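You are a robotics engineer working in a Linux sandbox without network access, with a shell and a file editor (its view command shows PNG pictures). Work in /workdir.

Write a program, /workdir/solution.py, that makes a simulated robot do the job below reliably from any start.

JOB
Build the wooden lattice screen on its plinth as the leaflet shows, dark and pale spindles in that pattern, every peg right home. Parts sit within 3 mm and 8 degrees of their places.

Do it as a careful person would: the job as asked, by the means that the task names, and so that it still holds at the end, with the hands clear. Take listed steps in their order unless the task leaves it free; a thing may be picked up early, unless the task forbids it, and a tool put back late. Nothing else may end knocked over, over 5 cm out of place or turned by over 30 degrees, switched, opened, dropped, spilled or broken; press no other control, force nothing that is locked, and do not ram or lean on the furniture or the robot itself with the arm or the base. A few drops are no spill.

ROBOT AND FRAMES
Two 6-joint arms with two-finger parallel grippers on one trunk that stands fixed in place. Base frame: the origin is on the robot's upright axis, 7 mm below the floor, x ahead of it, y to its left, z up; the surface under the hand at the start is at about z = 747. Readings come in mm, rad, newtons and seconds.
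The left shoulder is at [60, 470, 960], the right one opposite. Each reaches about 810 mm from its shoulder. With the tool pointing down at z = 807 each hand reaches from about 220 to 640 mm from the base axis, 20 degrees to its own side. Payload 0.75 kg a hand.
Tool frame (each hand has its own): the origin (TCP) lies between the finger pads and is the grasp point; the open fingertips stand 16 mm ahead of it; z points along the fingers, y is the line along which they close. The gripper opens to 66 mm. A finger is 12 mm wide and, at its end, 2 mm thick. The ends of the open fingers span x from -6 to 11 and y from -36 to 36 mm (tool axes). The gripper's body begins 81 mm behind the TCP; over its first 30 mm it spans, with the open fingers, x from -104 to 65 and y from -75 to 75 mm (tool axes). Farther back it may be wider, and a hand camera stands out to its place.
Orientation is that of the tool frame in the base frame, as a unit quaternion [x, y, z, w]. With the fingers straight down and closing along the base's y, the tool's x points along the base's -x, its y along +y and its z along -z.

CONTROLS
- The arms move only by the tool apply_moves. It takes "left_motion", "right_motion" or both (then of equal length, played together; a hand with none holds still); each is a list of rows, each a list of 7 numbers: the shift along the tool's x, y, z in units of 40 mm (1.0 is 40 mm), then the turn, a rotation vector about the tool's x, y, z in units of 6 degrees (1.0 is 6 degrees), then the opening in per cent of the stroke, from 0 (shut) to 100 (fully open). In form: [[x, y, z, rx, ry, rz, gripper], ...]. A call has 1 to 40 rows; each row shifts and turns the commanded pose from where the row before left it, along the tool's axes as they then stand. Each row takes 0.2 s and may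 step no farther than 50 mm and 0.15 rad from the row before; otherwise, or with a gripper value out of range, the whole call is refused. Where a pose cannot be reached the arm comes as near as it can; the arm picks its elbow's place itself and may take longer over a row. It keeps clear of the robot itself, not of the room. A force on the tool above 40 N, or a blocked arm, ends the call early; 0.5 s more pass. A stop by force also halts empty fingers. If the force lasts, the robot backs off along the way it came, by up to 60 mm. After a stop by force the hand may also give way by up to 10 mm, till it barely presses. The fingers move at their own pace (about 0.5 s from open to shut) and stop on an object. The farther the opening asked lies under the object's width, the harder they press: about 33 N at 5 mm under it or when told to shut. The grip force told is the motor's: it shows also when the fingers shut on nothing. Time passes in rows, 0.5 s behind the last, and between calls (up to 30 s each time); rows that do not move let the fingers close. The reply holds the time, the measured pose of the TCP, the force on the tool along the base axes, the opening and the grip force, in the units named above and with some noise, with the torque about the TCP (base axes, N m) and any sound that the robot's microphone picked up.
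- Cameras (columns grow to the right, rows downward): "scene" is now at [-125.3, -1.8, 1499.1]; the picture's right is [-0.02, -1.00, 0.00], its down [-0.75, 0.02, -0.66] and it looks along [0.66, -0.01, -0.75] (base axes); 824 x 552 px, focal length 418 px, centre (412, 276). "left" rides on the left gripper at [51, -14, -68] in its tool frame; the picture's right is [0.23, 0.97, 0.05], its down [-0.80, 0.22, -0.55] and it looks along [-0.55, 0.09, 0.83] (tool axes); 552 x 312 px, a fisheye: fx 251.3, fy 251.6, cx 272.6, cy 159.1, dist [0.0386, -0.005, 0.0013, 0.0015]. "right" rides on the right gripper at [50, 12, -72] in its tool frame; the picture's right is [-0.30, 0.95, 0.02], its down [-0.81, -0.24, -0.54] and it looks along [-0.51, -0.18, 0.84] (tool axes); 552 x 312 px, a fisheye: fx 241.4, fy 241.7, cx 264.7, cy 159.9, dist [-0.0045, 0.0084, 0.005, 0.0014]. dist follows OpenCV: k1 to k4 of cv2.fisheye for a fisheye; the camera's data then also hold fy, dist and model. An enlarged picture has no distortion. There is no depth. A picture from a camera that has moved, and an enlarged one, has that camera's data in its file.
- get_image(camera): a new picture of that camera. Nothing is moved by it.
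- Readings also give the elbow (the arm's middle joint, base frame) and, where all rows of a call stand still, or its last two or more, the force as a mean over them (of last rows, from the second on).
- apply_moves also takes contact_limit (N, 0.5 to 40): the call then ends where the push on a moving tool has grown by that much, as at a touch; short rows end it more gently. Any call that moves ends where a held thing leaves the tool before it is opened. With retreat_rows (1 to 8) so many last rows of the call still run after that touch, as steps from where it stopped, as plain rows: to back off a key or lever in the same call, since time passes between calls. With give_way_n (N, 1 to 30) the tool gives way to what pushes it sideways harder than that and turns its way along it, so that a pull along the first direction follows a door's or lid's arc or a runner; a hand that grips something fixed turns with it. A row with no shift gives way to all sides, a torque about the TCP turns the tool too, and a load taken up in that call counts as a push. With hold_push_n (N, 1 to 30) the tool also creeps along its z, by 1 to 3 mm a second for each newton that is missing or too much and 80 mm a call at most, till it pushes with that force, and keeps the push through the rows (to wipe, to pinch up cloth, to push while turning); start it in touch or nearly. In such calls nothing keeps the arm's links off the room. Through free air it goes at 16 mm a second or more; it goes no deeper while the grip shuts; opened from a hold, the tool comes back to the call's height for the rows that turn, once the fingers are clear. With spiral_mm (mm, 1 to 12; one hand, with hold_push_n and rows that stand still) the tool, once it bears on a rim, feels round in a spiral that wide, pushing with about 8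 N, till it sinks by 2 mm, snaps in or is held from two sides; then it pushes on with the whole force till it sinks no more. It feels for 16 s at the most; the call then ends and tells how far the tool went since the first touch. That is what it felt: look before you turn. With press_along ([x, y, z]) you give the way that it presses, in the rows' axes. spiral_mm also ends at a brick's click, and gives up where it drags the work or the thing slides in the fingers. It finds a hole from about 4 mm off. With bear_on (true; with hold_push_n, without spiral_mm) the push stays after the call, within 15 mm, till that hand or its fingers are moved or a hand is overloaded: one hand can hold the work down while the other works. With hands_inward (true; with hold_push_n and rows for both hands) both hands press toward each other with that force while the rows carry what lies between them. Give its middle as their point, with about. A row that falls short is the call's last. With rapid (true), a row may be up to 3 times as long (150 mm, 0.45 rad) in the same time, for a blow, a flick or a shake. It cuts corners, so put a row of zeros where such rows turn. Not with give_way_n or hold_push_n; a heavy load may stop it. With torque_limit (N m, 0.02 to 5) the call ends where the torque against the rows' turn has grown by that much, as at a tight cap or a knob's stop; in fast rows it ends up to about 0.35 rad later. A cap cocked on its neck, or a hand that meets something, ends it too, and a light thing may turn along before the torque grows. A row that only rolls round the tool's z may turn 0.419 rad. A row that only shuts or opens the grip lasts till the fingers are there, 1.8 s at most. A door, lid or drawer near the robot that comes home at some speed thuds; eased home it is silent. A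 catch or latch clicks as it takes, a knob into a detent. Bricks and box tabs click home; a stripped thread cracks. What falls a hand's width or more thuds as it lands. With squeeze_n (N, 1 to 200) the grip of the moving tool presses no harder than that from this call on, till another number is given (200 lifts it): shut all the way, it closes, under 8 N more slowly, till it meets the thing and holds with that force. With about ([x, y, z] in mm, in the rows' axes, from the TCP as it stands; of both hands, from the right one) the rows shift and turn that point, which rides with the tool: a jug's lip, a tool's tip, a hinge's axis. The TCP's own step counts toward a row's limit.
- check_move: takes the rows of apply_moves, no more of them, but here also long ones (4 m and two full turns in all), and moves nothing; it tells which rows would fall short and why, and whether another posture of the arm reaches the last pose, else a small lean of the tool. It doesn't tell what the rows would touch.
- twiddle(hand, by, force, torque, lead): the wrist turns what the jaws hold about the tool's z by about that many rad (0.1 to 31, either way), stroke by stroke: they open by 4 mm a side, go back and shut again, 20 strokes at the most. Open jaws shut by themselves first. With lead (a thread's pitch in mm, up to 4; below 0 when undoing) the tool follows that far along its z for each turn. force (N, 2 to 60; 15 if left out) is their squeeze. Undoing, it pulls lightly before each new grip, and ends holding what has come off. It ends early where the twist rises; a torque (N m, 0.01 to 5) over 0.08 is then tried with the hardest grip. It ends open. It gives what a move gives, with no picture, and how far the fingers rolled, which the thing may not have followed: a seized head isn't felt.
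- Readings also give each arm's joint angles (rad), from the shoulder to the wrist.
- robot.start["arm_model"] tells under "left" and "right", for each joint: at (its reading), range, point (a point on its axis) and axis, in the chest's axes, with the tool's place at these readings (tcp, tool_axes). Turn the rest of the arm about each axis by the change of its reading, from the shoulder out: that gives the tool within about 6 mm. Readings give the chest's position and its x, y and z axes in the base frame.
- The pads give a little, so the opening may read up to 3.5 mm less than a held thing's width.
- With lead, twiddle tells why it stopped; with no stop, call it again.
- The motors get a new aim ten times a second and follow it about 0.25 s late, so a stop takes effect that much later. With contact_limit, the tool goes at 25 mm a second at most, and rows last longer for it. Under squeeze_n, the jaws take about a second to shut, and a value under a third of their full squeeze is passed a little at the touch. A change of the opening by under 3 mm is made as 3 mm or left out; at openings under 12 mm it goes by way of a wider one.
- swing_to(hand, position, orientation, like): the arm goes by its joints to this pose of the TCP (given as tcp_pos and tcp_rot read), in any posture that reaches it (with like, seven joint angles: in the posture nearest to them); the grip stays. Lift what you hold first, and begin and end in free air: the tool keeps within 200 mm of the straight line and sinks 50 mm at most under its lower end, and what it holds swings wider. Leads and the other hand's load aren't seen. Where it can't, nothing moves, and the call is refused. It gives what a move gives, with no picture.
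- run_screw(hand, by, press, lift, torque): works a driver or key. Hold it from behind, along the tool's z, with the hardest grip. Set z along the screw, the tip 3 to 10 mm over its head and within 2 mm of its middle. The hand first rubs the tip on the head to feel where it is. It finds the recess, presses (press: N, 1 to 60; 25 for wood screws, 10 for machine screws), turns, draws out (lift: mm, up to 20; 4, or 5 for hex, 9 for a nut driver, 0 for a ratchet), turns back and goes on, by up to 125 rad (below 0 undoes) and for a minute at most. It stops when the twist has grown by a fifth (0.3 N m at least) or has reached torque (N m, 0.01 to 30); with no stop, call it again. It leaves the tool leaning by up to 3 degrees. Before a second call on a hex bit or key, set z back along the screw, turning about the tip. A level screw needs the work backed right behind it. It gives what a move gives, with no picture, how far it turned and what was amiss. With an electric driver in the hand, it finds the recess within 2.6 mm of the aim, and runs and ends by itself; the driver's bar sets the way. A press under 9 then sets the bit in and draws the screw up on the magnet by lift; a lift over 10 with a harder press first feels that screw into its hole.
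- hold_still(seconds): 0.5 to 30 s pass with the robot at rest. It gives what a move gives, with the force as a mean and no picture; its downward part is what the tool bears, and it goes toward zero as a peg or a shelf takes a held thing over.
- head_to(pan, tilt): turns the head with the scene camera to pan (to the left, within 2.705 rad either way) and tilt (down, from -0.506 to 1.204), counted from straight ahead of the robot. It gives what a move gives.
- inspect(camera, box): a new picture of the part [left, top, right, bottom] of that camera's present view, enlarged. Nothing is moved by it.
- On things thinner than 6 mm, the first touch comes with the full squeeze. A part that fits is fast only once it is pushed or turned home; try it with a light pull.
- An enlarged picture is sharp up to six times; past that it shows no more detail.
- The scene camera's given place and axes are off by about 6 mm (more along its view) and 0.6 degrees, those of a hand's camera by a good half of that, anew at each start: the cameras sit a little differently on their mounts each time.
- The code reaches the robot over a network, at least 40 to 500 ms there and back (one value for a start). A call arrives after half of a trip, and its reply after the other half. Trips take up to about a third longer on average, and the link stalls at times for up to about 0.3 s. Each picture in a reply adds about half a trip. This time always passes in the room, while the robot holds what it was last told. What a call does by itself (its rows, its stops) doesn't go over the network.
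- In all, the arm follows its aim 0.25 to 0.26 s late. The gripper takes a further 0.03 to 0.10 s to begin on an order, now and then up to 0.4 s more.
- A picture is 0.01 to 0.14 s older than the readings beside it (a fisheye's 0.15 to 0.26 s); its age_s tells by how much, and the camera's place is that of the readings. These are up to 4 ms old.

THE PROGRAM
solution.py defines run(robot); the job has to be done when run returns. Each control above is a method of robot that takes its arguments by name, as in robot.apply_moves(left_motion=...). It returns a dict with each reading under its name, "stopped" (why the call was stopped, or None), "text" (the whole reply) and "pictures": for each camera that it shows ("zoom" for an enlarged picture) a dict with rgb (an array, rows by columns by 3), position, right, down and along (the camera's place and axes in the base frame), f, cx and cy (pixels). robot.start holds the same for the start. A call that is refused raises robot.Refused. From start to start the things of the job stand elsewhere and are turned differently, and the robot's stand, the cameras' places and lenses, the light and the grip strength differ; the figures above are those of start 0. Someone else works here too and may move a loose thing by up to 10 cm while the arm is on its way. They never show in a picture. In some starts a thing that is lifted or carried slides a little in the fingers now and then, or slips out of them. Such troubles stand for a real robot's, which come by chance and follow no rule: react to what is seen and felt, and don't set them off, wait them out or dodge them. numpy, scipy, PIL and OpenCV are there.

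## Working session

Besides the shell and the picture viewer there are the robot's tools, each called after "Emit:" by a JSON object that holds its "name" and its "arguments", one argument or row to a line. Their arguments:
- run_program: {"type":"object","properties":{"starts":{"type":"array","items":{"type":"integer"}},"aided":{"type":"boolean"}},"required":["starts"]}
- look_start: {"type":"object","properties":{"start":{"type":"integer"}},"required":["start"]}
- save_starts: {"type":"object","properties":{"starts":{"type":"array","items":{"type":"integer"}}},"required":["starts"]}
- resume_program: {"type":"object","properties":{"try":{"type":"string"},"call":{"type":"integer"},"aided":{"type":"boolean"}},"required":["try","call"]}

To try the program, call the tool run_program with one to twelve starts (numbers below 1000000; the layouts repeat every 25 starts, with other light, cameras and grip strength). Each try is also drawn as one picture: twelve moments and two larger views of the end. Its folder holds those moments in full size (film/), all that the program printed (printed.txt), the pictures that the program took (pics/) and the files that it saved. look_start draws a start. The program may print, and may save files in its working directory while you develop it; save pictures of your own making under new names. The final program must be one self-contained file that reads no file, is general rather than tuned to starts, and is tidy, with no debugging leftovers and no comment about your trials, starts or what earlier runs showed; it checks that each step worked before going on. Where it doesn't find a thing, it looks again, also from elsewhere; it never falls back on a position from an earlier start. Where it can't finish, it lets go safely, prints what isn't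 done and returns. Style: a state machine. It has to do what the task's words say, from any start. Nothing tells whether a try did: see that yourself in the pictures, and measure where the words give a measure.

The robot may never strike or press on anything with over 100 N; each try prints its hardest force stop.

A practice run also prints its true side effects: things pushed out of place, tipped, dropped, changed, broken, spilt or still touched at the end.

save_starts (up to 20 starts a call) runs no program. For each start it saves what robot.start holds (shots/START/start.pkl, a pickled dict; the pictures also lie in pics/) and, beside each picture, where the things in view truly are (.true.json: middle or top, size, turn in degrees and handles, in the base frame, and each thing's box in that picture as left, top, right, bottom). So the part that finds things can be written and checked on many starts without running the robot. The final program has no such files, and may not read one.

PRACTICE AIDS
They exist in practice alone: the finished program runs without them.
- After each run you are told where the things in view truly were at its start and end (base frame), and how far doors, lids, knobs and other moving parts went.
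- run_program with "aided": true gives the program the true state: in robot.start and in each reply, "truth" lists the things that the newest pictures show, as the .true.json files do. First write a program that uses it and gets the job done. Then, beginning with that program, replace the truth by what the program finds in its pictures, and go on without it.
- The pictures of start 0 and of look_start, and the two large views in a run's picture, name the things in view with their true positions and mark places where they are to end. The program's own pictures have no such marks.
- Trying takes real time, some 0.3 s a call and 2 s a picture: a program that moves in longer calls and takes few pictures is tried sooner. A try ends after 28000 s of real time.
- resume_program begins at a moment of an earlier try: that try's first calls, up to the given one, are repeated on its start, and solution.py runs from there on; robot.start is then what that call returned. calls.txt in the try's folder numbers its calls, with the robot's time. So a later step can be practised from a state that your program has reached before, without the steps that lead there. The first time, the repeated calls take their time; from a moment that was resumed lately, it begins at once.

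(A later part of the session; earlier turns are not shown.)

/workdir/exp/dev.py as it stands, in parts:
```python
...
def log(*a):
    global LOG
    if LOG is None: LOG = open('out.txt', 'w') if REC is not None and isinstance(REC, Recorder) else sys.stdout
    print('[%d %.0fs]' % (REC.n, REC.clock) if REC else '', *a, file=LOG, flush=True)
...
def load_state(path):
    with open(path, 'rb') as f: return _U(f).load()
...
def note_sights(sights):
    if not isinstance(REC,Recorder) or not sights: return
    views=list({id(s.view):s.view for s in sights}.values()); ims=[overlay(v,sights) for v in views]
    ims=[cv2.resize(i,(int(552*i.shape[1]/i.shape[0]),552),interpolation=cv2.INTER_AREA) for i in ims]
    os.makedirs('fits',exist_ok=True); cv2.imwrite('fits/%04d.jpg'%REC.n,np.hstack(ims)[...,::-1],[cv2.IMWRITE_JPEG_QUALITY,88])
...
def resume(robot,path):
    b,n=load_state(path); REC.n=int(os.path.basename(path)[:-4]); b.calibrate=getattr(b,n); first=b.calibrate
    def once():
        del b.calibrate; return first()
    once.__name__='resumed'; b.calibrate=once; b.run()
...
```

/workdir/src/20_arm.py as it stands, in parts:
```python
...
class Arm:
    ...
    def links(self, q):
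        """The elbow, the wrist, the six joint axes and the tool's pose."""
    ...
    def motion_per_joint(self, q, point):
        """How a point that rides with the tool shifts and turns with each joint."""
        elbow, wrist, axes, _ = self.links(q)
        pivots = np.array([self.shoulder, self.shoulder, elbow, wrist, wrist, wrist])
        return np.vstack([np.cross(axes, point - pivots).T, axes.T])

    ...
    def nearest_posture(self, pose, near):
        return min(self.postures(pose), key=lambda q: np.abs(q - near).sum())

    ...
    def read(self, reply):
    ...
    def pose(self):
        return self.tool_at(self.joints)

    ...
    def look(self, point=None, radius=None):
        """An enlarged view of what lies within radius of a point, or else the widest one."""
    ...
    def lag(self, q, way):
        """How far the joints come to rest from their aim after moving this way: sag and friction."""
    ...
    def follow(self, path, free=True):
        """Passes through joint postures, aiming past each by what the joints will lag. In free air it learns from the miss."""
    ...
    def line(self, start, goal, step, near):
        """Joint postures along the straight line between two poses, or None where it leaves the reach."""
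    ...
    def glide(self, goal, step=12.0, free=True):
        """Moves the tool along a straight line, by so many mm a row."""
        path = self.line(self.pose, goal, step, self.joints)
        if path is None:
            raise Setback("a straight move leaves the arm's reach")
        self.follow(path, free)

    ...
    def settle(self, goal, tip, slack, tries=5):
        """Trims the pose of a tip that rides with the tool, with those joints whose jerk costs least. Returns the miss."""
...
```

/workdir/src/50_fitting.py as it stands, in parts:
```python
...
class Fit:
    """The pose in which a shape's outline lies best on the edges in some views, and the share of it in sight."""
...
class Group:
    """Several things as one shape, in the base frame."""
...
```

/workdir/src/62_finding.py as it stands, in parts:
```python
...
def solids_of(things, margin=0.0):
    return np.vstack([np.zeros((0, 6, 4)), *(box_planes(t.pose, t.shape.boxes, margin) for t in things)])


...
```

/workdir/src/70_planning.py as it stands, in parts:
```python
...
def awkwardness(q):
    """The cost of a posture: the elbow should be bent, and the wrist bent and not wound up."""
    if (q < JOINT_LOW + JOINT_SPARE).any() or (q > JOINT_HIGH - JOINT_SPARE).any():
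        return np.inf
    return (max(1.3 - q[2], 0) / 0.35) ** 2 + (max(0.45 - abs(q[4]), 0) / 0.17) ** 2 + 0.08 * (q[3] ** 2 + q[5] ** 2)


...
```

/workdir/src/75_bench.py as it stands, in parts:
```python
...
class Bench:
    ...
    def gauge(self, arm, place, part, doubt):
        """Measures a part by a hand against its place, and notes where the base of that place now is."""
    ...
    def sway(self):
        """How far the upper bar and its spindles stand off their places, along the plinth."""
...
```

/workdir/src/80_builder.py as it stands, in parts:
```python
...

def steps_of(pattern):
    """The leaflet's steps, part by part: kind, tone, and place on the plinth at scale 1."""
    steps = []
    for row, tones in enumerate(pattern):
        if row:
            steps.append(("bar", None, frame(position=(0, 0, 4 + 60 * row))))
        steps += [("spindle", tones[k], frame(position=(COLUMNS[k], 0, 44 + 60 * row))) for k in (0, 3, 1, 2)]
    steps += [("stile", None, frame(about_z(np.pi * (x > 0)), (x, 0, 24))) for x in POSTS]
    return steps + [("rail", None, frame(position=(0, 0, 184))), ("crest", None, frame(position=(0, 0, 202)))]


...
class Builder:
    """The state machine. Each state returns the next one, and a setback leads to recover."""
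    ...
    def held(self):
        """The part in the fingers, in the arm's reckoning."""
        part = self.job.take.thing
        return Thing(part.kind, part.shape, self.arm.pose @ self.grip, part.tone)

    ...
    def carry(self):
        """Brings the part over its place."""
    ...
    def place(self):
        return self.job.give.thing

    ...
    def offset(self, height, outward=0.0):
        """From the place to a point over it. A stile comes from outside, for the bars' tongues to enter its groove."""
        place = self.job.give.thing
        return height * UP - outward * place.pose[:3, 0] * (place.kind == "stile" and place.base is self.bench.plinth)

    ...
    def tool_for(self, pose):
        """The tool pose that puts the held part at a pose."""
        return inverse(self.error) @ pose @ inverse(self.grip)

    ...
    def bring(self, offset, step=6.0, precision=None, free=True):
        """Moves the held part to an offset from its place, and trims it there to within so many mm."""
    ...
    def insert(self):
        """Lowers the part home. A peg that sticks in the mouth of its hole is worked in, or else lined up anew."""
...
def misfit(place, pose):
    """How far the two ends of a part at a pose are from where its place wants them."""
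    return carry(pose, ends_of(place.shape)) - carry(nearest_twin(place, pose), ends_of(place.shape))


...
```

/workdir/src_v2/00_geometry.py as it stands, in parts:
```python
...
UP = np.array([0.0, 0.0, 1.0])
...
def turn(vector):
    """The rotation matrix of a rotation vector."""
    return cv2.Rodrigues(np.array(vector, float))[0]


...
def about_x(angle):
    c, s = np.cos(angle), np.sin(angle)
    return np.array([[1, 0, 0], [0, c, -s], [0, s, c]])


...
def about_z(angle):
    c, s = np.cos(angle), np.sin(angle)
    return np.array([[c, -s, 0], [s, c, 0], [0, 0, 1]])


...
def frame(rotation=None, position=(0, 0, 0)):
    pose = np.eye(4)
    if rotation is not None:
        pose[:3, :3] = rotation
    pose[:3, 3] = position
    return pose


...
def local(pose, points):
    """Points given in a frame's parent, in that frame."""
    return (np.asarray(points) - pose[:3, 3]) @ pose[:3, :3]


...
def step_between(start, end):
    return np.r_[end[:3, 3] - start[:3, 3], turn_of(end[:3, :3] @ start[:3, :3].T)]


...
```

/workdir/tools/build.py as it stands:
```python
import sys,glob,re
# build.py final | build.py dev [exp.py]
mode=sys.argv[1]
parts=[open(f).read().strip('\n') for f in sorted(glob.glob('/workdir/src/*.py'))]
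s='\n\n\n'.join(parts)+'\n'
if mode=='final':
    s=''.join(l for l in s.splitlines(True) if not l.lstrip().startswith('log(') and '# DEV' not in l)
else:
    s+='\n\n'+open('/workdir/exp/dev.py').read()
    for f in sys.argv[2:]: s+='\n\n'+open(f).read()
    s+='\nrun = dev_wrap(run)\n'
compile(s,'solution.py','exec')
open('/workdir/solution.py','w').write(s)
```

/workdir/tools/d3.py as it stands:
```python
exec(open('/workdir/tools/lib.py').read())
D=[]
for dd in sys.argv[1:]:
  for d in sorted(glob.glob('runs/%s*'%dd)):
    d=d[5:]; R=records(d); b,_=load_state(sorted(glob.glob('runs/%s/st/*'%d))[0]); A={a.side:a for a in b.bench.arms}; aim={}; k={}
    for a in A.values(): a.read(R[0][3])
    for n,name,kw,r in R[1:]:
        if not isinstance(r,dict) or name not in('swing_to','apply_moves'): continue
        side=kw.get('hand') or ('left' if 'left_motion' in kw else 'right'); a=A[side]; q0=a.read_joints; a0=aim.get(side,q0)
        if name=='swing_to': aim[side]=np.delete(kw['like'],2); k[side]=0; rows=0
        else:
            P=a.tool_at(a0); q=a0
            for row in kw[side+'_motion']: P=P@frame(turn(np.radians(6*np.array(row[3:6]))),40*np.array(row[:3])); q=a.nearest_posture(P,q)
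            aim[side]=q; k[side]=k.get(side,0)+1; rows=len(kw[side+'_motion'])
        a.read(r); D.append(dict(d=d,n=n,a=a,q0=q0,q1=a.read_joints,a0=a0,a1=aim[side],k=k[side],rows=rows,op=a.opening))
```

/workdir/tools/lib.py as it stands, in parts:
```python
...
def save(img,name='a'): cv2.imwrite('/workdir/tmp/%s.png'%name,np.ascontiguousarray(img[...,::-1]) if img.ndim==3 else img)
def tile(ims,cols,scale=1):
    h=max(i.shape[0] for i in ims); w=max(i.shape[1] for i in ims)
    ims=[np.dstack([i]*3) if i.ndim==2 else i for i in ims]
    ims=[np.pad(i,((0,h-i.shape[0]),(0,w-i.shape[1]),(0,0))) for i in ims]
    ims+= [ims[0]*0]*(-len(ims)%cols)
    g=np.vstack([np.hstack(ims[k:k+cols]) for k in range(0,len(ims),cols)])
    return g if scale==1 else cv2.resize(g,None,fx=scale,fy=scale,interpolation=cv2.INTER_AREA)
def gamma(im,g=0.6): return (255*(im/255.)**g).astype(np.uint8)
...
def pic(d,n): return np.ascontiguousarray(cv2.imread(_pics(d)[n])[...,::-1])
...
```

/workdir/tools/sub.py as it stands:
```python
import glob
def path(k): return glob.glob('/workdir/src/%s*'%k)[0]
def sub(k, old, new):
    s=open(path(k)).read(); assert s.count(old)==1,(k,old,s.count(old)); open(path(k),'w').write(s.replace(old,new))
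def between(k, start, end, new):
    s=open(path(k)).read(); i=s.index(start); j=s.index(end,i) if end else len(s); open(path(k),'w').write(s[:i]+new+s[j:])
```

```bash
cd /workdir; grep "PROBE\|heard\|Error" runs/019_start5/out.txt | cut -c1-190
```

```text
[677 766s] PROBE (9, 0) stile [-9.4 -0.2 -9.3 -0.2] 17.8 bars [ 0.3  1.1 -0.4  0.3 -0.1  0.1] 0.67 [ 0.5  1.9 -0.2  0.5 -0.4 -0.2] 0.67
[681 769s] PROBE (7, 0) stile [-6.4  0.5 -6.6  0.5] 19.1 bars [ 0.3  0.8 -0.   0.3 -0.2  0.1] 0.67 [ 0.5  1.8 -0.1  0.5 -0.5 -0.5] 0.67
[685 771s] PROBE (5.5, 0) stile [-6.3 -0.  -6.3  0. ] 17.5 bars [ 0.4  0.7  0.1  0.4  0.1 -0.1] 0.68 [ 0.5  1.9 -0.2  0.5 -0.4 -0.3] 0.67
[689 774s] PROBE (4, 0) stile [-4.3  0.9 -4.2  1. ] 17.9 bars [ 0.4  1.4 -0.5  0.4 -0.1  0. ] 0.64 [ 1.5  2.4 -0.   1.4 -0.4 -0.6] 0.66
[693 777s] PROBE (3, 0) stile [-3.6  0.3 -3.4  0.3] 19.2 bars [ 0.4  1.2 -0.3  0.4  0.  -0.1] 0.68 [ 2.3  1.6  0.2  2.3 -0.6 -0.2] 0.66
[697 779s] PROBE (3, 1) stile [-2.7  1.2 -2.7  1.1] 17.2 bars [ 0.6  1.9 -0.6  0.6 -0.1 -0.1] 0.67 [ 2.9  2.5  0.4  2.9 -0.3  0.2] 0.64
[701 782s] PROBE (3, 2) stile [-3.3  0.  -3.2  0.3] 17.3 bars [ 0.6  1.2 -0.1  0.6 -0.1 -0.1] 0.68 [ 2.3  1.6  0.5  2.3 -0.5 -0. ] 0.67
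[705 785s] PROBE (3, 3) stile [-2.2  2.  -2.4  2. ] 18.5 bars [ 0.7  2.4 -0.5  0.7 -0.2 -0.2] 0.66 [ 3.3  2.8  0.8  3.2 -1.   0.1] 0.69
[709 788s] PROBE (3, 4) stile [-3.3  4.  -3.2  3.9] 17.6 bars [ 0.8  3.9 -0.2  0.7 -0.7  0.1] 0.65 [ 2.7  4.8 -0.1  2.7 -0.6 -0.6] 0.67
[713 790s] PROBE (3, 2) stile [-1.7  5.  -1.9  4.7] 17.9 bars [ 1.6  4.9  0.4  1.5 -0.4 -0.3] 0.65 [ 3.5  5.5  0.7  3.5 -0.4 -0.3] 0.67
[717 793s] PROBE (3, 0) stile [-3.3  1.9 -3.4  1.6] 17.4 bars [ 1.   2.4 -0.2  0.9 -0.6 -0.1] 0.67 [ 2.4  3.   0.2  2.3 -0.9 -0.3] 0.66
[721 796s] PROBE (3, -2) stile [-3.4 -1.9 -3.3 -1.9] 17.8 bars [ 1.  -0.9  0.3  1.  -0.2  0.3] 0.66 [ 2.1 -0.9  0.7  2.1 -1.  -0.1] 0.67
[725 799s] PROBE (3, -4) stile [-3.4 -2.  -3.3 -1.9] 17.8 bars [ 1.2 -0.9  0.   1.2  0.1  0.2] 0.66 [ 2.3 -1.   0.4  2.2 -0.8 -0.2] 0.67
[729 802s] PROBE (3, 0) stile [-3.  -1.5 -3.2 -1.6] 17.3 bars [ 1.1 -0.8 -0.   1.1  0.2  0.2] 0.65 [ 2.4 -0.8  0.5  2.4 -0.9 -0.2] 0.66
[730 803s] TEXT heard: thud, thud
[732 805s] TEXT heard: thud
[738 809s] PROBE (9, 0) stile [-9.2 -0.2 -8.8 -0.2] 17.1 bars [ 0.9 -0.7 -0.4  0.9 -0.   0.1] 0.69 [ 0.8 -0.1  0.1  0.8 -0.4 -0.4] 0.69
[747 816s] PROBE (9, 5) stile [-8.6  5.6 -8.7  5.4] 18.2 bars [ 0.8 -0.3 -0.2  0.8  0.2  0.2] 0.69 [ 0.8  0.2 -0.2  0.8 -0.5 -0.2] 0.7
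[751 819s] PROBE (5, 5) stile [-5.1  5.8 -5.   5.5] 18.0 bars [ 1.1 -0.3 -0.3  1.1  0.7 -0.3] 0.68 [ 1.   0.2 -0.2  1.   0.  -0.8] 0.66
[755 822s] PROBE (3, 5) stile [-4.2  6.7 -4.   6.5] 17.7 bars [ 1.3  0.1 -0.3  1.3  0.5 -0.1] 0.68 [ 1.8  1.  -0.2  1.7  0.2 -0.9] 0.66
[759 825s] PROBE (1, 5) stile [-2.   6.9 -1.7  6.7] 18.1 bars [4.2 0.2 0.9 4.2 0.6 0.5] 0.7 [ 4.4  1.   0.4  4.4  0.5 -0.3] 0.68
[763 828s] PROBE (3, 4) stile [-3.7  5.4 -3.4  5.1] 18.0 bars [ 2.1 -0.7  0.2  2.1  0.4  0.1] 0.68 [ 2.7 -0.1  0.1  2.7 -0.2 -0.9] 0.66
[767 831s] PROBE (3, 2) stile [-4.   3.2 -3.9  3.1] 18.1 bars [ 1.3 -1.4 -0.1  1.3  0.2  0.2] 0.65 [ 1.9 -3.4  0.2  1.8 -1.3 -0.7] 0.64
[771 834s] PROBE (3, 0) stile [-3.9 -0.4 -3.9 -0.2] 16.8 bars [ 1.1 -0.9 -0.1  1.1  0.3  0.2] 0.64 [ 1.7 -2.  -0.1  1.7 -0.4 -0.7] 0.65
[775 837s] PROBE (3, -2) stile [-3.6 -1.6 -3.7 -1.7] 17.4 bars [ 1.1 -0.7 -0.   1.1  0.1  0.2] 0.65 [ 1.3 -1.2 -0.2  1.3 -0.3 -0.3] 0.66
```

```bash
cd /workdir
python3 - <<'EOF'
exec(open('/workdir/tools/sub.py').read())
between('80','    def engage(','    def insert(','''    def beside_tongues(self, side, yaw, overlap, lower, upper):
        """The tool pose at which a stile is turned by yaw, with its foremost lip beside the bars' tongues.

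        The lip reaches past their ends by overlap, and pushes them aside by lower and upper.
        """
        scale = self.place.shape.scale
        lip = frame(about_x(side * (lower - upper) / 60) @ about_z(side * yaw),
                    (6 * scale + overlap, side * (lower - 3.75 * scale), 50 * scale))
        stile = frame(position=scale * np.array([-12, 4.8 * side, -50]) + (self.entry + 6) * UP)
        return self.tool_for(self.place.pose @ lip @ stile)

    def engage(self):
        """Lays one lip of the stile's groove against the tongues, and turns the other lip round them."""
        arm, inward = self.arm, self.place.pose[:3, 0]
        side = np.sign(np.cross(arm.links(arm.joints)[1] - self.foot, arm.shoulder - self.foot)[2])
        arm.glide(self.beside_tongues(side, 0.55, -4, -4, -4))
        self.gauge(0.5)
        before = self.bench.sway(inward)
        overlap = 2.5 + 0.7 * before
        arm.glide(self.beside_tongues(side, 0.55, overlap - 0.5, -4, -4), 3)
        tip = frame(position=local(arm.pose, self.held.middle))
        miss = arm.settle(self.beside_tongues(side, 0.55, overlap, -4, -4), tip, (0.8, 0.8, 2, 0.012, 0.012, 0.05))
        log("  beside", side, before, miss[:3] @ self.place.pose[:3, :3])
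        tools = [self.beside_tongues(side, 0.55, overlap, 5 * k - 4, 6.5 * k - 4) for k in np.linspace(0.2, 1, 5)]
        tools += [self.beside_tongues(side, 0.55 * (1 - k), overlap + 1.5 * k * k, 1 + k, 2.5 + k) for k in np.linspace(0.05, 1, 20)]
        arm.follow([arm.nearest_posture(tool, arm.joints) for tool in tools], False)
        log("  turned", (misfit(self.place, self.error @ self.held.pose) @ self.place.pose[:3, :3]).ravel())
        if self.bench.sway(inward) - before < 1.6:
            return self.insert
        self.bring(self.offset(self.entry + 7, 12), 3)
        return self.try_again

''')
between('75','    def sway(',None,'''    def sway(self, way):
        """How far the upper bar and its spindles stand off their places, in a direction."""
        upper = [thing for thing in self.built if thing.kind in ("bar", "spindle")][-5:]
        middle = upper[0].middle
        fit = Fit(Group(upper), frame(), (3, 1.5, 0.5, 0, 0, 0.7), [self.head.look(middle, 110)], about=upper[0].pose)
        note_sights(fit.sights)  # DEV
        log("  sway", local(upper[0].pose, carry(fit.pose, middle)) - [0, 0, 10], fit.quality)
        return (carry(fit.pose, middle) - middle) @ way
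''')
EOF
cat > exp/r3.py <<'EOF'
_engage=Builder.engage
def engage(self):
    for k in range(12):
        r=_engage(self); log('CYCLE',k,r.__name__)
        if r.__name__=='insert':
            self.bring(self.offset(self.entry+4,0),2); self.bring(self.offset(self.entry+6,11),2)
    X,Y=self.place.pose[:3,0],self.place.pose[:3,1]
    self.bring((self.entry+6)*UP-9*X+7*Y,2,.8)
    for k in range(25):
        self.bring((self.entry+6)*UP-2*X+7*Y,2); self.bring((self.entry+6)*UP-8*X+7*Y,2); log('PUSH',k)
    self.bench.sway(X)
Builder.engage=engage
def run(robot): resume(robot,'/workdir/runs/017_start5/st/655.pkl')
EOF
python3 tools/build.py dev exp/r3.py
```

```text
(no output)
```

Emit:
{"name": "resume_program", "arguments": {
  "try": "017_start5",
  "call": 650
}}

```text
start 5: the program ran to its end; ended at 764 s after 19 calls; force stops 0; side effects: ls stile0 is still touched; picture: runs/020_start5/film.png
truly, at the start (base frame, mm): screen plinth middle [491.0, 23.0, 769.0], turned -76.0 degrees; grooved stile middle [525.0, 384.0, 862.0], turned -78.0 degrees; grooved stile middle [420.0, -358.0, 862.0], turned -16.0 degrees; dark spindle middle [427.0, -251.0, 785.0], turned 80.0 degrees; pale spindle middle [341.0, 405.0, 767.0], turned -168.0 degrees; pale spindle middle [401.0, 413.0, 785.0], turned 29.0 degrees; dark spindle middle [539.0, -230.0, 767.0], turned -163.0 degrees; turned bar middle [314.0, 5.0, 767.0], turned 94.0 degrees; pale spindle middle [438.0, -409.0, 785.0], turned -1.0 degrees; dark spindle middle [287.0, 277.0, 767.0], turned 102.0 degrees; dark spindle middle [556.0, -331.0, 793.0], turned 101.0 degrees; pale spindle middle [520.0, 285.0, 785.0], turned 133.0 degrees; turned bar middle [364.0, -14.0, 767.0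], turned 91.0 degrees; dark spindle middle [604.0, -187.0, 767.0], turned 30.0 degrees; pale spindle middle [380.0, 327.0, 790.0], turned 43.0 degrees; pale spindle middle [487.0, -290.0, 783.0], turned 26.0 degrees
truly, at the end (base frame, mm): screen plinth middle [491.0, 23.0, 769.0], turned -76.0 degrees; grooved stile middle [459.0, 158.0, 887.0], turned -77.0 degrees; grooved stile middle [419.0, -358.0, 862.0], turned -19.0 degrees; dark spindle middle [485.0, 48.0, 859.0], turned -41.0 degrees; pale spindle middle [486.0, 47.0, 918.0], turned 177.0 degrees; pale spindle middle [485.0, 47.0, 800.0], turned -78.0 degrees; dark spindle middle [498.0, -2.0, 859.0], turned -2.0 degrees; turned bar middle [492.0, 22.0, 889.0], turned 103.0 degrees; pale spindle middle [497.0, -2.0, 800.0], turned -17.0 degrees; dark spindle middle [474.0, 97.0, 918.0], turned -16.0 degrees; dark spindle middle [510.0, -52.0, 800.0], turned 148.0 degrees; pale spindle middle [473.0, 97.0, 859.0], turned -3.0 degrees; turned bar middle [491.0, 23.0, 830.0], turned 104.0 degrees; dark spindle middle [509.0, -53.0, 918.0], turned 161.0 degrees; pale spindle middle [510.0, -52.0, 859.0], turned 68.0 degrees; pale spindle middle [497.0, -3.0, 918.0], turned 178.0 degrees
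In state engage: a straight move leaves the arm's reach.
```

```bash
cd /workdir; grep "CYCLE\|heard\|Error\|sway\|beside\|turned\|SETB\|PUSH 0\|PUSH 24" runs/020_start5/out.txt | cut -c1-90
```

```text
[674 763s] SETBACK engage a straight move leaves the arm's reach
```

```bash
cd /workdir && python3 - <<'EOF'
exec(open('/workdir/tools/sub.py').read())
sub('80','''        side = np.sign(np.cross(arm.links(arm.joints)[1] - self.foot, arm.shoulder - self.foot)[2])
''','''        side = min((-1, 1), key=lambda side: awkwardness(arm.nearest_posture(self.beside_tongues(side, 0.55, 0, 0, 0), arm.joints)))
''')
EOF
cat > tools/g3.py <<'EOF'
exec(open('/workdir/tools/lib.py').read())
b,n=load_state(sorted(glob.glob('runs/020_start5/st/*'))[-1]); a=b.arm; print(n,a.joints)
for s in(-1,1):
    T=b.beside_tongues(s,.55,-4,-4,-4); q=a.nearest_posture(T,a.joints); print(s,q,awkwardness(q),a.line(a.pose,T,12,a.joints) is not None, local(b.place.pose,carry(b.error@T@b.grip,[[12,-4.8*s,32],[12,-4.8*s,92],[12,4.8*s,32]])).ravel())
EOF
python3 tools/g3.py; python3 tools/build.py dev exp/r3.py
```

```text
recover [0.53 0.33 1.57 0.37 0.97 2.18]
-1 [0.47 0.51 1.29 0.44 1.3  1.63] 0.228555144193966 True [  2.1    7.66  49.82   2.1    7.66 109.82  -2.92  -0.52  49.82]
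1 [0.66 0.25 1.7  0.07 0.77 2.98] inf False [  2.1   -7.66  49.82   2.1   -7.66 109.82  -2.92   0.52  49.82]
```

Emit:
{"name": "resume_program", "arguments": {
  "try": "017_start5",
  "call": 650
}}

```text
start 5: the program ran to its end; ended at 1042 s after 204 calls; force stops 0; side effects: ls stile0 is still touched; picture: runs/021_start5/film.png
truly, at the start (base frame, mm): screen plinth middle [491.0, 23.0, 769.0], turned -76.0 degrees; grooved stile middle [525.0, 384.0, 862.0], turned -78.0 degrees; grooved stile middle [420.0, -358.0, 862.0], turned -16.0 degrees; dark spindle middle [427.0, -251.0, 785.0], turned 80.0 degrees; pale spindle middle [341.0, 405.0, 767.0], turned -168.0 degrees; pale spindle middle [401.0, 413.0, 785.0], turned 29.0 degrees; dark spindle middle [539.0, -230.0, 767.0], turned -163.0 degrees; turned bar middle [314.0, 5.0, 767.0], turned 94.0 degrees; pale spindle middle [438.0, -409.0, 785.0], turned -1.0 degrees; dark spindle middle [287.0, 277.0, 767.0], turned 102.0 degrees; dark spindle middle [556.0, -331.0, 793.0], turned 101.0 degrees; pale spindle middle [520.0, 285.0, 785.0], turned 133.0 degrees; turned bar middle [364.0, -14.0, 767.0], turned 91.0 degrees; dark spindle middle [604.0, -187.0, 767.0], turned 30.0 degrees; pale spindle middle [380.0, 327.0, 790.0], turned 43.0 degrees; pale spindle middle [487.0, -290.0, 783.0], turned 26.0 degrees
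truly, at the end (base frame, mm): screen plinth middle [491.0, 22.0, 769.0], turned -76.0 degrees; grooved stile middle [465.0, 155.0, 887.0], turned -76.0 degrees; grooved stile middle [419.0, -358.0, 862.0], turned -19.0 degrees; dark spindle middle [485.0, 47.0, 859.0], turned -41.0 degrees; pale spindle middle [486.0, 46.0, 918.0], turned 177.0 degrees; pale spindle middle [485.0, 47.0, 800.0], turned -82.0 degrees; dark spindle middle [498.0, -3.0, 859.0], turned -2.0 degrees; turned bar middle [492.0, 21.0, 889.0], turned 104.0 degrees; pale spindle middle [498.0, -3.0, 800.0], turned -19.0 degrees; dark spindle middle [474.0, 96.0, 918.0], turned -15.0 degrees; dark spindle middle [510.0, -53.0, 800.0], turned 150.0 degrees; pale spindle middle [473.0, 96.0, 859.0], turned -2.0 degrees; turned bar middle [492.0, 22.0, 830.0], turned 104.0 degrees; dark spindle middle [510.0, -53.0, 918.0], turned 161.0 degrees; pale spindle middle [510.0, -53.0, 859.0], turned 68.0 degrees; pale spindle middle [498.0, -4.0, 918.0], turned 178.0 degrees
```

```bash
cd /workdir; grep "CYCLE\|heard\|Error\|sway\|beside\|turned\|SETB\|PUSH 0\|PUSH 24" runs/021_start5/out.txt | cut -c1-70 | sed 's/  */ /g'
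```

```text
[681 771s] sway [ 0.65 0.1 -0.01] 0.6881542701620074
[682 773s] beside -1 0.6494281685635763 [0.36 0.27 0.16]
[683 779s] turned [-1.14 -0.65 18.89 -2.69 -6.21 18.81]
[684 779s] sway [ 0.56 -2.71 -0.35] 0.6623183189499917
[684 779s] CYCLE 0 insert
[691 788s] sway [ 0.53 -0.31 -0.12] 0.7077699026878645
[694 791s] beside -1 0.5281993544152671 [ 0.23 -0.25 -0.61]
[695 797s] turned [-1.28 0.58 18.57 -1.92 -5. 18.49]
[696 797s] sway [ 5.22 -4.45 -0.38] 0.6213932830471188
[697 799s] CYCLE 1 try_again
[702 804s] sway [ 1.17 -0.55 0.02] 0.7029909223156571
[704 807s] beside -1 1.1711487363270818 [-0.02 -0.13 -0.33]
[705 813s] turned [-0.85 -0.4 19.88 -1.54 -5.9 19.8 ]
[706 813s] sway [ 1.14 -2.06 -0.25] 0.6637688473784316
[706 813s] CYCLE 2 insert
[713 822s] sway [ 1.01 -0.47 0.01] 0.7013640883132733
[718 827s] beside -1 1.014034662987998 [-0.08 0.12 -0.65]
[719 833s] turned [-2.08 -2.39 19.43 -2.62 -6.97 19.38]
[720 833s] sway [ 0.99 -2.87 -0.36] 0.6653433371942197
[720 833s] CYCLE 3 insert
[727 842s] sway [ 0.89 -0.7 -0.05] 0.7033018005671126
[729 845s] beside -1 0.8902223053143651 [-0.49 0.1 -0.66]
[730 851s] turned [-2.17 0.64 18.31 -2.42 -4.81 18.23]
[731 851s] sway [ 4.08 -1.08 -0. ] 0.6790357369674683
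[732 853s] CYCLE 4 try_again
[737 858s] sway [ 1.15 -0.79 0.01] 0.7005196037398386
[739 861s] beside -1 1.1457979744651694 [0.57 0.61 1.52]
[740 867s] turned [-1.16 0.78 18.59 -2.38 -4.23 18.52]
[741 867s] sway [ 5.27 -5.32 -0.38] 0.6197837155974457
[742 869s] CYCLE 5 try_again
[747 874s] sway [ 1.05 -0.7 0.01] 0.7027639133680497
[748 876s] beside -1 1.0455452767649158 [ 0.9 -0.6 0.51]
[749 882s] turned [-1.54 0.79 17.13 -2.41 -4.52 17.06]
[750 882s] sway [ 4.92 -6.01 -0.49] 0.6043109931643867
[751 884s] CYCLE 6 try_again
[756 889s] sway [ 1.01 -0.61 -0.03] 0.7036769437371629
[760 893s] beside -1 1.0137730125350428 [ 0.43 -0.18 -1.21]
[761 899s] turned [-1.99 -1.14 16.89 -2.47 -6.29 16.82]
[762 899s] sway [ 1.03 -2.26 -0.28] 0.6660367384086712
[762 899s] CYCLE 7 insert
[769 908s] sway [ 1. -0.82 -0.02] 0.7013056318421113
[771 911s] beside -1 1.004702580030357 [ 0.41 -0.28 -1.08]
[772 916s] turned [-2.03 -0.1 18.4 -1.97 -5.43 18.33]
[773 916s] sway [ 4.9 -5.87 -0.55] 0.6054299404477429
[774 918s] CYCLE 8 try_again
[779 924s] sway [ 1.11 -0.88 -0.02] 0.7022923953985932
[781 926s] beside -1 1.1142649775488969 [ 0.36 0.14 -0.41]
[782 932s] turned [-1.81 0.73 18.57 -2.53 -5.09 18.48]
[783 932s] sway [ 4.78 -6.13 -0.56] 0.600163522128492
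[784 934s] CYCLE 9 try_again
[789 940s] sway [ 1.04 -0.7 -0.03] 0.7040643650003016
[791 942s] beside -1 1.044901236903237 [ 0.59 -0.46 -0.5 ]
[792 948s] turned [-0.68 0.48 19.1 -2.16 -4.91 19.02]
[793 948s] sway [ 1.03 -1.04 -0.13] 0.6847733731352825
[793 948s] CYCLE 10 insert
[800 957s] sway [ 0.96 -0.36 -0.08] 0.7046817127460585
[802 960s] beside -1 0.9566213655675385 [ 0.42 -0.05 0.48]
[803 966s] turned [-1.02 -0.83 19.58 -1.66 -5.12 19.53]
[804 966s] sway [ 0.97 -1.36 -0.25] 0.6784750437602033
[804 966s] CYCLE 11 insert
[810 975s] PUSH 0
[858 1041s] PUSH 24
[859 1041s] sway [1.48 0.04 0.12] 0.7057205001033552
```

```bash
cd /workdir && cat > tools/g4.py <<'EOF'
import sys; sys.argv=['x','021']
exec(open('/workdir/tools/d3.py').read())
b,_=load_state(sorted(glob.glob('runs/021_start5/st/*'))[-1])
for i,e in enumerate(D):
    if e['rows']>20:
        a=e['a']; p=D[i-1]; way=np.array([1,-1,1,-1,-1,1.])
        print(e['n'],((e['q1']-e['a1']-a.lag(e['q1']+a.offsets,way))*1000).round(1),'prev',((p['q1']-p['a1']-a.lag(p['q1']+a.offsets,np.tanh((p['q1']-p['q0'])/.001)))*1000).round(1),'q',((e['q1']-[D[k] for k in range(len(D)) if D[k]['rows']>20][3]['q1'])*1000).round(1))
        q=e['q1']
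print((b.place.pose[:3,:3].T@a.motion_per_joint(q+a.offsets,carry(b.place.pose,[12,0,80]))[:3]/1000))
EOF
python3 tools/g4.py
```

```text
683 [ -4.1  -1.2   4.7   8.1  -4.8 -10.3] prev [ 0.1  5.2 -4.8 -0.   9.8  1.5] q [-0.5  0.5  2.8  3.9 -8.4 -8.3]
695 [-5.6  0.7  0.6  3.6  2.7 -8.9] prev [-0.1  4.4 -2.4 -0.8  2.9  3.2] q [-0.   6.6 -9.6 -3.1  1.  -6.7]
705 [ -5.    4.2  -6.6   4.6   5.4 -12.1] prev [-1.7 -6.5  7.   2.3 -6.8 -3.5] q [  1.2   4.8 -10.   -1.7   3.3  -5.4]
719 [-5.9 -0.8 -0.9  3.7  4.2 -5.6] prev [  0.6  20.4 -13.3  -2.5   6.4   2.1] q [0. 0. 0. 0. 0. 0.]
730 [-7.5  4.1 -5.   2.7  3.3 -8.3] prev [ -4.9  -4.   -1.2   5.4   3.7 -14.3] q [-0.7  6.4 -6.5 -4.5 -0.7  1.3]
740 [-10.7   0.2  -0.2  10.1   4.1 -19.2] prev [-0.4 -0.  10.2  0.1  4.2 -6. ] q [ -4.3   8.   -8.    5.5   0.2 -11.1]
749 [-10.3   4.3  -0.6  10.7   1.4 -21.3] prev [-4.4  2.8 -1.4  4.5  5.8 -6.1] q [ -3.3   8.7  -4.3   4.3  -4.3 -13.6]
761 [ -9.    4.7  -4.2   6.8   3.3 -17.2] prev [ -4.3 -21.6  -0.8  -0.7   6.1  -4.9] q [-0.4  5.4  1.4  3.4 -7.4 -9.7]
772 [-8.8  6.5 -8.5  0.9  8.3 -9.7] prev [ -7.4  -0.2  -2.5   2.3   6.6 -12.6] q [ 1.2  5.6 -6.  -5.2 -0.9  3.6]
782 [-11.4   6.5  -6.3   5.3   7.7 -16.6] prev [-6.2  5.3 -6.6  2.7 12.7 -6.6] q [-1.4  5.1 -4.   0.2 -4.5 -5.1]
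792 [-12.2  10.6 -12.4   9.2  10.4 -19.2] prev [ -6.7  24.1 -20.9  -0.1  15.2 -11.2] q [ -2.9   4.8  -4.5   6.4  -4.2 -10.8]
803 [-13.6  17.1 -23.1  10.3  24.  -18. ] prev [ -7.5  34.6 -28.3   1.9  20.7  -7.9] q [ -2.1   8.7 -18.6   3.   15.7  -5.6]
[[ 0.32 -0.07 -0.26  0.17 -0.16 -0.  ]
 [-0.42 -0.07 -0.25 -0.15 -0.23 -0.02]
 [ 0.   -0.52 -0.37  0.06 -0.07 -0.  ]]
```

```bash
cd /workdir && cat > exp/r4.py <<'EOF'
def probe(self,tag,side):
    B=self.bench; bars=[t for t in B.built if t.kind=='bar']; v=B.head.look(bars[1].middle-[0,0,20],120); h=self.arm.look(carry(self.held.pose,[14,0,70]),25); h.pose=self.error@h.pose
    held=self.held; held.pose=self.error@held.pose; out=[]; S=[]; s=held.shape.scale
    for bar in bars:
        f=Fit(bar.shape,bar.pose,(3,3,1,2,.5,1),[v,h],solids_of([held]+[t for t in B.built if t is not bar],-.2)); S+=f.sights
        corner=local(self.place.pose,carry(f.pose,s*np.array([-124,-3.75*side,10]))); far=local(self.place.pose,carry(f.pose,s*np.array([124,0,10])))
        z=local(held.pose,bar.middle)[2]; lip=local(self.place.pose,carry(held.pose,[12*s,-4.8*s*side,z]))
        out.append('| x%+.1f y%+.1f far%+.1f overlap %.1f gap %+.1f'%(corner[0]-6*s,side*corner[1]+3.75*s,side*far[1],lip[0]-corner[0],side*(corner[1]-lip[1])))
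    note_sights(S); log('PROBE',tag,*out)
def engage(self):
    arm=self.arm; side=-1
    for lower,upper in ((1,2.5),(3,5),(4,4),(2,6),(4,7)):
        arm.glide(self.beside_tongues(side, 0.55, -4, -3, -3)); self.gauge(.5)
        arm.glide(self.beside_tongues(side, 0.55, 2.8, -3, -3),3); probe(self,'beside',side)
        for yaw in (.55,.35,.18,0):
            arm.glide(self.beside_tongues(side,yaw,2.8,lower,upper),2 if yaw>.5 else 8,False); probe(self,(lower,upper,yaw),side)
        self.bring(self.offset(self.entry+6,11),2)
Builder.engage=engage
def run(robot): resume(robot,'/workdir/runs/017_start5/st/655.pkl')
EOF
python3 tools/build.py dev exp/r4.py
```

```text
(no output)
```

Emit:
{"name": "resume_program", "arguments": {
  "try": "017_start5",
  "call": 650
}}

```text
start 5: the program ran to its end; ended at 892 s after 147 calls; force stops 0; side effects: ls stile0 is still touched; picture: runs/022_start5/film.png
truly, at the start (base frame, mm): screen plinth middle [491.0, 23.0, 769.0], turned -76.0 degrees; grooved stile middle [525.0, 384.0, 862.0], turned -78.0 degrees; grooved stile middle [420.0, -358.0, 862.0], turned -16.0 degrees; dark spindle middle [427.0, -251.0, 785.0], turned 80.0 degrees; pale spindle middle [341.0, 405.0, 767.0], turned -168.0 degrees; pale spindle middle [401.0, 413.0, 785.0], turned 29.0 degrees; dark spindle middle [539.0, -230.0, 767.0], turned -163.0 degrees; turned bar middle [314.0, 5.0, 767.0], turned 94.0 degrees; pale spindle middle [438.0, -409.0, 785.0], turned -1.0 degrees; dark spindle middle [287.0, 277.0, 767.0], turned 102.0 degrees; dark spindle middle [556.0, -331.0, 793.0], turned 101.0 degrees; pale spindle middle [520.0, 285.0, 785.0], turned 133.0 degrees; turned bar middle [364.0, -14.0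, 767.0], turned 91.0 degrees; dark spindle middle [604.0, -187.0, 767.0], turned 30.0 degrees; pale spindle middle [380.0, 327.0, 790.0], turned 43.0 degrees; pale spindle middle [487.0, -290.0, 783.0], turned 26.0 degrees
truly, at the end (base frame, mm): screen plinth middle [491.0, 23.0, 769.0], turned -76.0 degrees; grooved stile middle [458.0, 156.0, 886.0], turned -76.0 degrees; grooved stile middle [419.0, -358.0, 862.0], turned -19.0 degrees; dark spindle middle [484.0, 46.0, 859.0], turned -39.0 degrees; pale spindle middle [484.0, 46.0, 918.0], turned -176.0 degrees; pale spindle middle [485.0, 47.0, 800.0], turned -78.0 degrees; dark spindle middle [497.0, -3.0, 859.0], turned 2.0 degrees; turned bar middle [491.0, 21.0, 889.0], turned 105.0 degrees; pale spindle middle [497.0, -3.0, 800.0], turned -18.0 degrees; dark spindle middle [471.0, 95.0, 918.0], turned -12.0 degrees; dark spindle middle [510.0, -52.0, 800.0], turned 148.0 degrees; pale spindle middle [472.0, 96.0, 859.0], turned 0.0 degrees; turned bar middle [491.0, 22.0, 830.0], turned 104.0 degrees; dark spindle middle [510.0, -53.0, 918.0], turned 159.0 degrees; pale spindle middle [510.0, -53.0, 859.0], turned 67.0 degrees; pale spindle middle [497.0, -4.0, 918.0], turned -176.0 degrees
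```

```bash
cd /workdir; grep "PROBE\|heard\|Error" runs/022_start5/out.txt | cut -c1-150 | sed 's/PROBE//'; cat > tools/g5.py <<'EOF'
exec(open('/workdir/tools/lib.py').read())
import re
ns=[int(l[1:].split()[0]) for l in open('runs/022_start5/out.txt') if 'PROBE' in l]
save(tile([gamma(pic('022_start5',n),.7) for n in ns[:5]+ns[5:10]],5,.5))
EOF
python3 tools/g5.py
```

```text
[685 774s]  beside | x+0.3 y-0.5 far+0.2 overlap 2.4 gap +3.5 | x+0.5 y-1.6 far+0.5 overlap 2.2 gap +2.4
[689 778s]  (1, 2.5, 0.55) | x+0.3 y+0.3 far+0.1 overlap 3.0 gap +0.6 | x+0.9 y+1.5 far+0.6 overlap 2.5 gap +0.3
[693 781s]  (1, 2.5, 0.35) | x+0.3 y+0.2 far+0.1 overlap 3.4 gap +1.1 | x+1.1 y+1.0 far-0.7 overlap 2.7 gap +0.3
[697 785s]  (1, 2.5, 0.18) | x+0.4 y-0.1 far+0.2 overlap 3.1 gap +0.4 | x+1.1 y+1.4 far+0.5 overlap 2.2 gap +0.3
[701 788s]  (1, 2.5, 0) | x+0.4 y-0.2 far+0.2 overlap 3.0 gap +0.0 | x+1.1 y+1.0 far-0.0 overlap 2.2 gap -0.3
[710 799s]  beside | x+0.4 y+0.0 far+0.1 overlap 2.9 gap +4.1 | x+1.0 y+1.2 far-0.3 overlap 2.2 gap +5.3
[714 803s]  (3, 5, 0.55) | x+0.3 y+2.5 far+0.1 overlap 3.4 gap +1.9 | x+0.9 y+3.3 far+0.6 overlap 2.8 gap +0.5
[718 806s]  (3, 5, 0.35) | x+0.1 y+3.4 far-0.1 overlap 3.1 gap +2.5 | x+1.1 y+3.2 far+0.1 overlap 2.1 gap +0.1
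[722 810s]  (3, 5, 0.18) | x+1.7 y+1.0 far-0.1 overlap 1.2 gap +0.8 | x+2.5 y+4.4 far+0.3 overlap 0.3 gap +2.1
[726 813s]  (3, 5, 0) | x+2.9 y+1.5 far+0.9 overlap -0.5 gap +1.3 | x+3.8 y+6.1 far+2.6 overlap -1.2 gap +3.6
[735 824s]  beside | x+0.7 y+0.6 far-0.1 overlap 1.1 gap +3.6 | x+1.4 y+1.8 far-0.6 overlap 0.6 gap +5.1
[739 827s]  (4, 4, 0.55) | x+0.8 y+1.4 far-0.5 overlap 0.5 gap -1.4 | x+1.3 y+6.2 far+1.4 overlap -0.1 gap +3.4
[743 831s]  (4, 4, 0.35) | x+0.7 y+2.9 far-0.5 overlap 2.3 gap -0.3 | x+1.3 y+6.7 far+1.1 overlap 1.4 gap +3.4
[747 834s]  (4, 4, 0.18) | x+0.6 y+1.7 far-0.7 overlap 2.2 gap -0.1 | x+1.5 y+3.7 far-0.6 overlap 1.3 gap +1.7
[751 838s]  (4, 4, 0) | x+0.6 y+1.7 far-0.8 overlap 1.8 gap -0.7 | x+1.4 y+3.9 far-0.7 overlap 0.7 gap +1.2
[760 848s]  beside | x+0.6 y+1.6 far-0.5 overlap 1.5 gap +5.5 | x+1.1 y+2.4 far-1.2 overlap 0.9 gap +6.4
[764 852s]  (2, 6, 0.55) | x+0.6 y+2.9 far-0.6 overlap 1.9 gap +2.5 | x+1.2 y+5.0 far+0.0 overlap 1.3 gap +0.6
[768 856s]  (2, 6, 0.35) | x+0.7 y+2.5 far-1.1 overlap 2.3 gap +1.2 | x+1.3 y+5.1 far-0.0 overlap 1.8 gap -0.2
[772 859s]  (2, 6, 0.18) | x+1.6 y+3.0 far-1.5 overlap 1.0 gap +2.6 | x+2.0 y+4.4 far-0.2 overlap 0.7 gap -0.0
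[776 863s]  (2, 6, 0) | x+2.9 y+1.8 far-0.2 overlap -0.2 gap +2.4 | x+3.6 y+4.0 far+0.3 overlap -0.8 gap +0.4
[785 874s]  beside | x+0.7 y+1.3 far-0.4 overlap 3.1 gap +6.5 | x+1.3 y+2.6 far-1.2 overlap 2.0 gap +7.7
[789 878s]  (4, 7, 0.55) | x+0.7 y+2.3 far-0.8 overlap 3.8 gap +0.6 | x+1.3 y+5.4 far+0.0 overlap 3.0 gap +0.6
[793 882s]  (4, 7, 0.35) | x+1.1 y+1.8 far-0.9 overlap 2.5 gap +1.1 | x+1.6 y+3.8 far-0.3 overlap 1.8 gap -0.1
[797 885s]  (4, 7, 0.18) | x+2.1 y+2.1 far-1.2 overlap 1.2 gap +1.9 | x+2.7 y+4.0 far-0.4 overlap 0.6 gap +0.6
[801 889s]  (4, 7, 0) | x+3.8 y+1.0 far-0.1 overlap -0.0 gap -0.3 | x+4.5 y+7.4 far+1.5 overlap -0.6 gap +2.9
```

View /workdir/tmp/a.png

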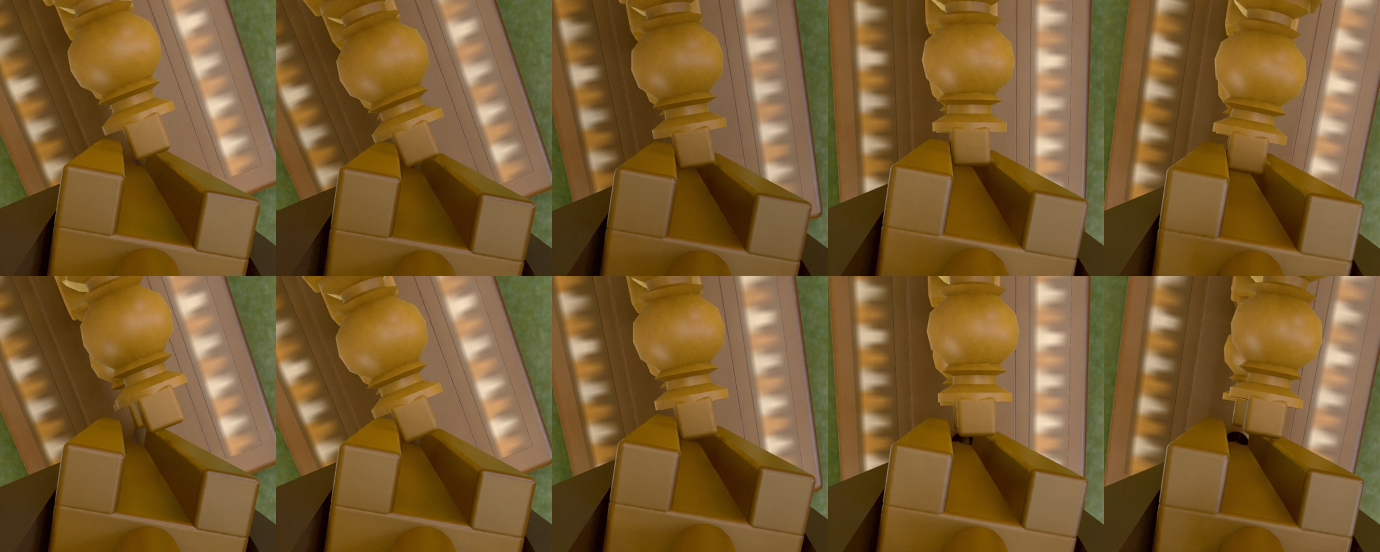

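```bash
cd /workdir && python3 - <<'EOF'
exec(open('/workdir/tools/sub.py').read())
sub('80','''

def steps_of(''','''# How a stile takes the tongues of the bars. Each stage has its rows, the stile's turn, how far its foremost lip
# reaches past the end of the lower and the upper tongue, and how far that lip pushes each of them aside.
TURN_IN = np.array([(0, 0.5, -4, -4, -3.5, -4.5), (0, 0.5, 2.6, 2.3, -3.5, -4.5), (4, 0.5, 2.6, 2.3, 3, 2),
                    (7, 0.22, 2.8, 2.3, 3.5, 2.5), (2, 0.2, 4.2, 2.8, 3.3, 2.5), (6, 0.2, 4.2, 2.8, -0.5, 3.5),
                    (4, 0.1, 4.5, 4.5, -0.5, 0)])


def steps_of(''')
between('80','    def beside_tongues(','    def insert(','''    def at_tongues(self, stage, side, sway=0.0):
        """The tool pose for a stage of turning a stile in from one side, with the bars off their places by sway."""
        _, yaw, reach_low, reach_high, push_low, push_high = stage
        scale = self.place.shape.scale
        lean = np.array([side * (push_low - push_high), reach_high - reach_low + 0.5 * sway, 0]) / 60
        lip = frame(turn(lean) @ about_z(side * yaw),
                    (6 * scale + reach_low + 0.5 * sway, side * (push_low - 4 * scale), 50 * scale))
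        stile = frame(position=scale * np.array([-12, 4.5 * side, -50]) + (self.entry + 6) * UP)
        return self.tool_for(self.place.pose @ lip @ stile)

    def engage(self):
        """Lays one lip of the stile's groove against the tongues, and turns the other lip round them."""
        arm, inward = self.arm, self.place.pose[:3, 0]
        side = min((-1, 1), key=lambda side: awkwardness(arm.nearest_posture(self.at_tongues(TURN_IN[0], side), arm.joints)))
        arm.glide(self.at_tongues(TURN_IN[0], side))
        self.gauge(0.5)
        sway = self.bench.sway(inward)
        beside = self.at_tongues(TURN_IN[1], side, sway)
        arm.glide(beside, 3)
        miss = arm.settle(beside, frame(position=local(arm.pose, self.held.middle)), (0.8, 0.8, 2, 0.012, 0.012, 0.05))
        stages = np.vstack([np.linspace(last, stage, int(stage[0]) + 1)[1:] for last, stage in zip(TURN_IN[1:], TURN_IN[2:])])
        arm.follow([arm.nearest_posture(self.at_tongues(stage, side, sway), arm.joints) for stage in stages], False)
        log("  turned", miss[:2] @ self.place.pose[:2, :2], step_between(self.at_tongues(TURN_IN[-1], side, sway) @ self.grip @ frame(position=60 * UP), self.held.pose @ frame(position=60 * UP))[:3] @ self.place.pose[:3, :3])
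        if self.bench.sway(inward) - sway < 1.4:
            return self.insert
        arm.glide(self.at_tongues(TURN_IN[-1] - [0, 0, 9, 9, 0, 0], side), 2)
        return self.try_again

''')
EOF
cat > exp/r3.py <<'EOF'
_engage=Builder.engage
def engage(self):
    dice=np.random.default_rng(1)
    for k in range(22):
        r=_engage(self); log('CYCLE',k,r.__name__)
        if r.__name__=='insert':
            y=dice.normal()*1.2*self.place.pose[:3,1]
            self.bring(self.offset(self.entry+4,0)+y,2); self.bring(self.offset(self.entry+6,11)+y,2)
Builder.engage=engage
def run(robot): resume(robot,'/workdir/runs/017_start5/st/655.pkl')
EOF
python3 tools/build.py dev exp/r3.py
```

```text
(no output)
```

Emit:
{"name": "resume_program", "arguments": {
  "try": "017_start5",
  "call": 650
}}

```text
start 5: the program ran to its end; ended at 1188 s after 253 calls; force stops 0; side effects: ls stile0 is still touched; picture: runs/023_start5/film.png
truly, at the start (base frame, mm): screen plinth middle [491.0, 23.0, 769.0], turned -76.0 degrees; grooved stile middle [525.0, 384.0, 862.0], turned -78.0 degrees; grooved stile middle [420.0, -358.0, 862.0], turned -16.0 degrees; dark spindle middle [427.0, -251.0, 785.0], turned 80.0 degrees; pale spindle middle [341.0, 405.0, 767.0], turned -168.0 degrees; pale spindle middle [401.0, 413.0, 785.0], turned 29.0 degrees; dark spindle middle [539.0, -230.0, 767.0], turned -163.0 degrees; turned bar middle [314.0, 5.0, 767.0], turned 94.0 degrees; pale spindle middle [438.0, -409.0, 785.0], turned -1.0 degrees; dark spindle middle [287.0, 277.0, 767.0], turned 102.0 degrees; dark spindle middle [556.0, -331.0, 793.0], turned 101.0 degrees; pale spindle middle [520.0, 285.0, 785.0], turned 133.0 degrees; turned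 bar middle [364.0, -14.0, 767.0], turned 91.0 degrees; dark spindle middle [604.0, -187.0, 767.0], turned 30.0 degrees; pale spindle middle [380.0, 327.0, 790.0], turned 43.0 degrees; pale spindle middle [487.0, -290.0, 783.0], turned 26.0 degrees
truly, at the end (base frame, mm): screen plinth middle [491.0, 23.0, 769.0], turned -76.0 degrees; grooved stile middle [457.0, 157.0, 886.0], turned -76.0 degrees; grooved stile middle [419.0, -358.0, 862.0], turned -19.0 degrees; dark spindle middle [485.0, 47.0, 859.0], turned -40.0 degrees; pale spindle middle [389.0, 25.0, 767.0], turned -77.0 degrees; pale spindle middle [485.0, 47.0, 800.0], turned -84.0 degrees; dark spindle middle [497.0, -3.0, 859.0], turned -1.0 degrees; turned bar middle [491.0, 21.0, 889.0], turned 104.0 degrees; pale spindle middle [497.0, -3.0, 800.0], turned -18.0 degrees; dark spindle middle [283.0, 43.0, 767.0], turned -69.0 degrees; dark spindle middle [509.0, -53.0, 800.0], turned 148.0 degrees; pale spindle middle [472.0, 96.0, 859.0], turned 0.0 degrees; turned bar middle [491.0, 22.0, 830.0], turned 104.0 degrees; dark spindle middle [557.0, 18.0, 767.0], turned -177.0 degrees; pale spindle middle [509.0, -53.0, 859.0], turned 63.0 degrees; pale spindle middle [598.0, 9.0, 767.0], turned -140.0 degrees
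```

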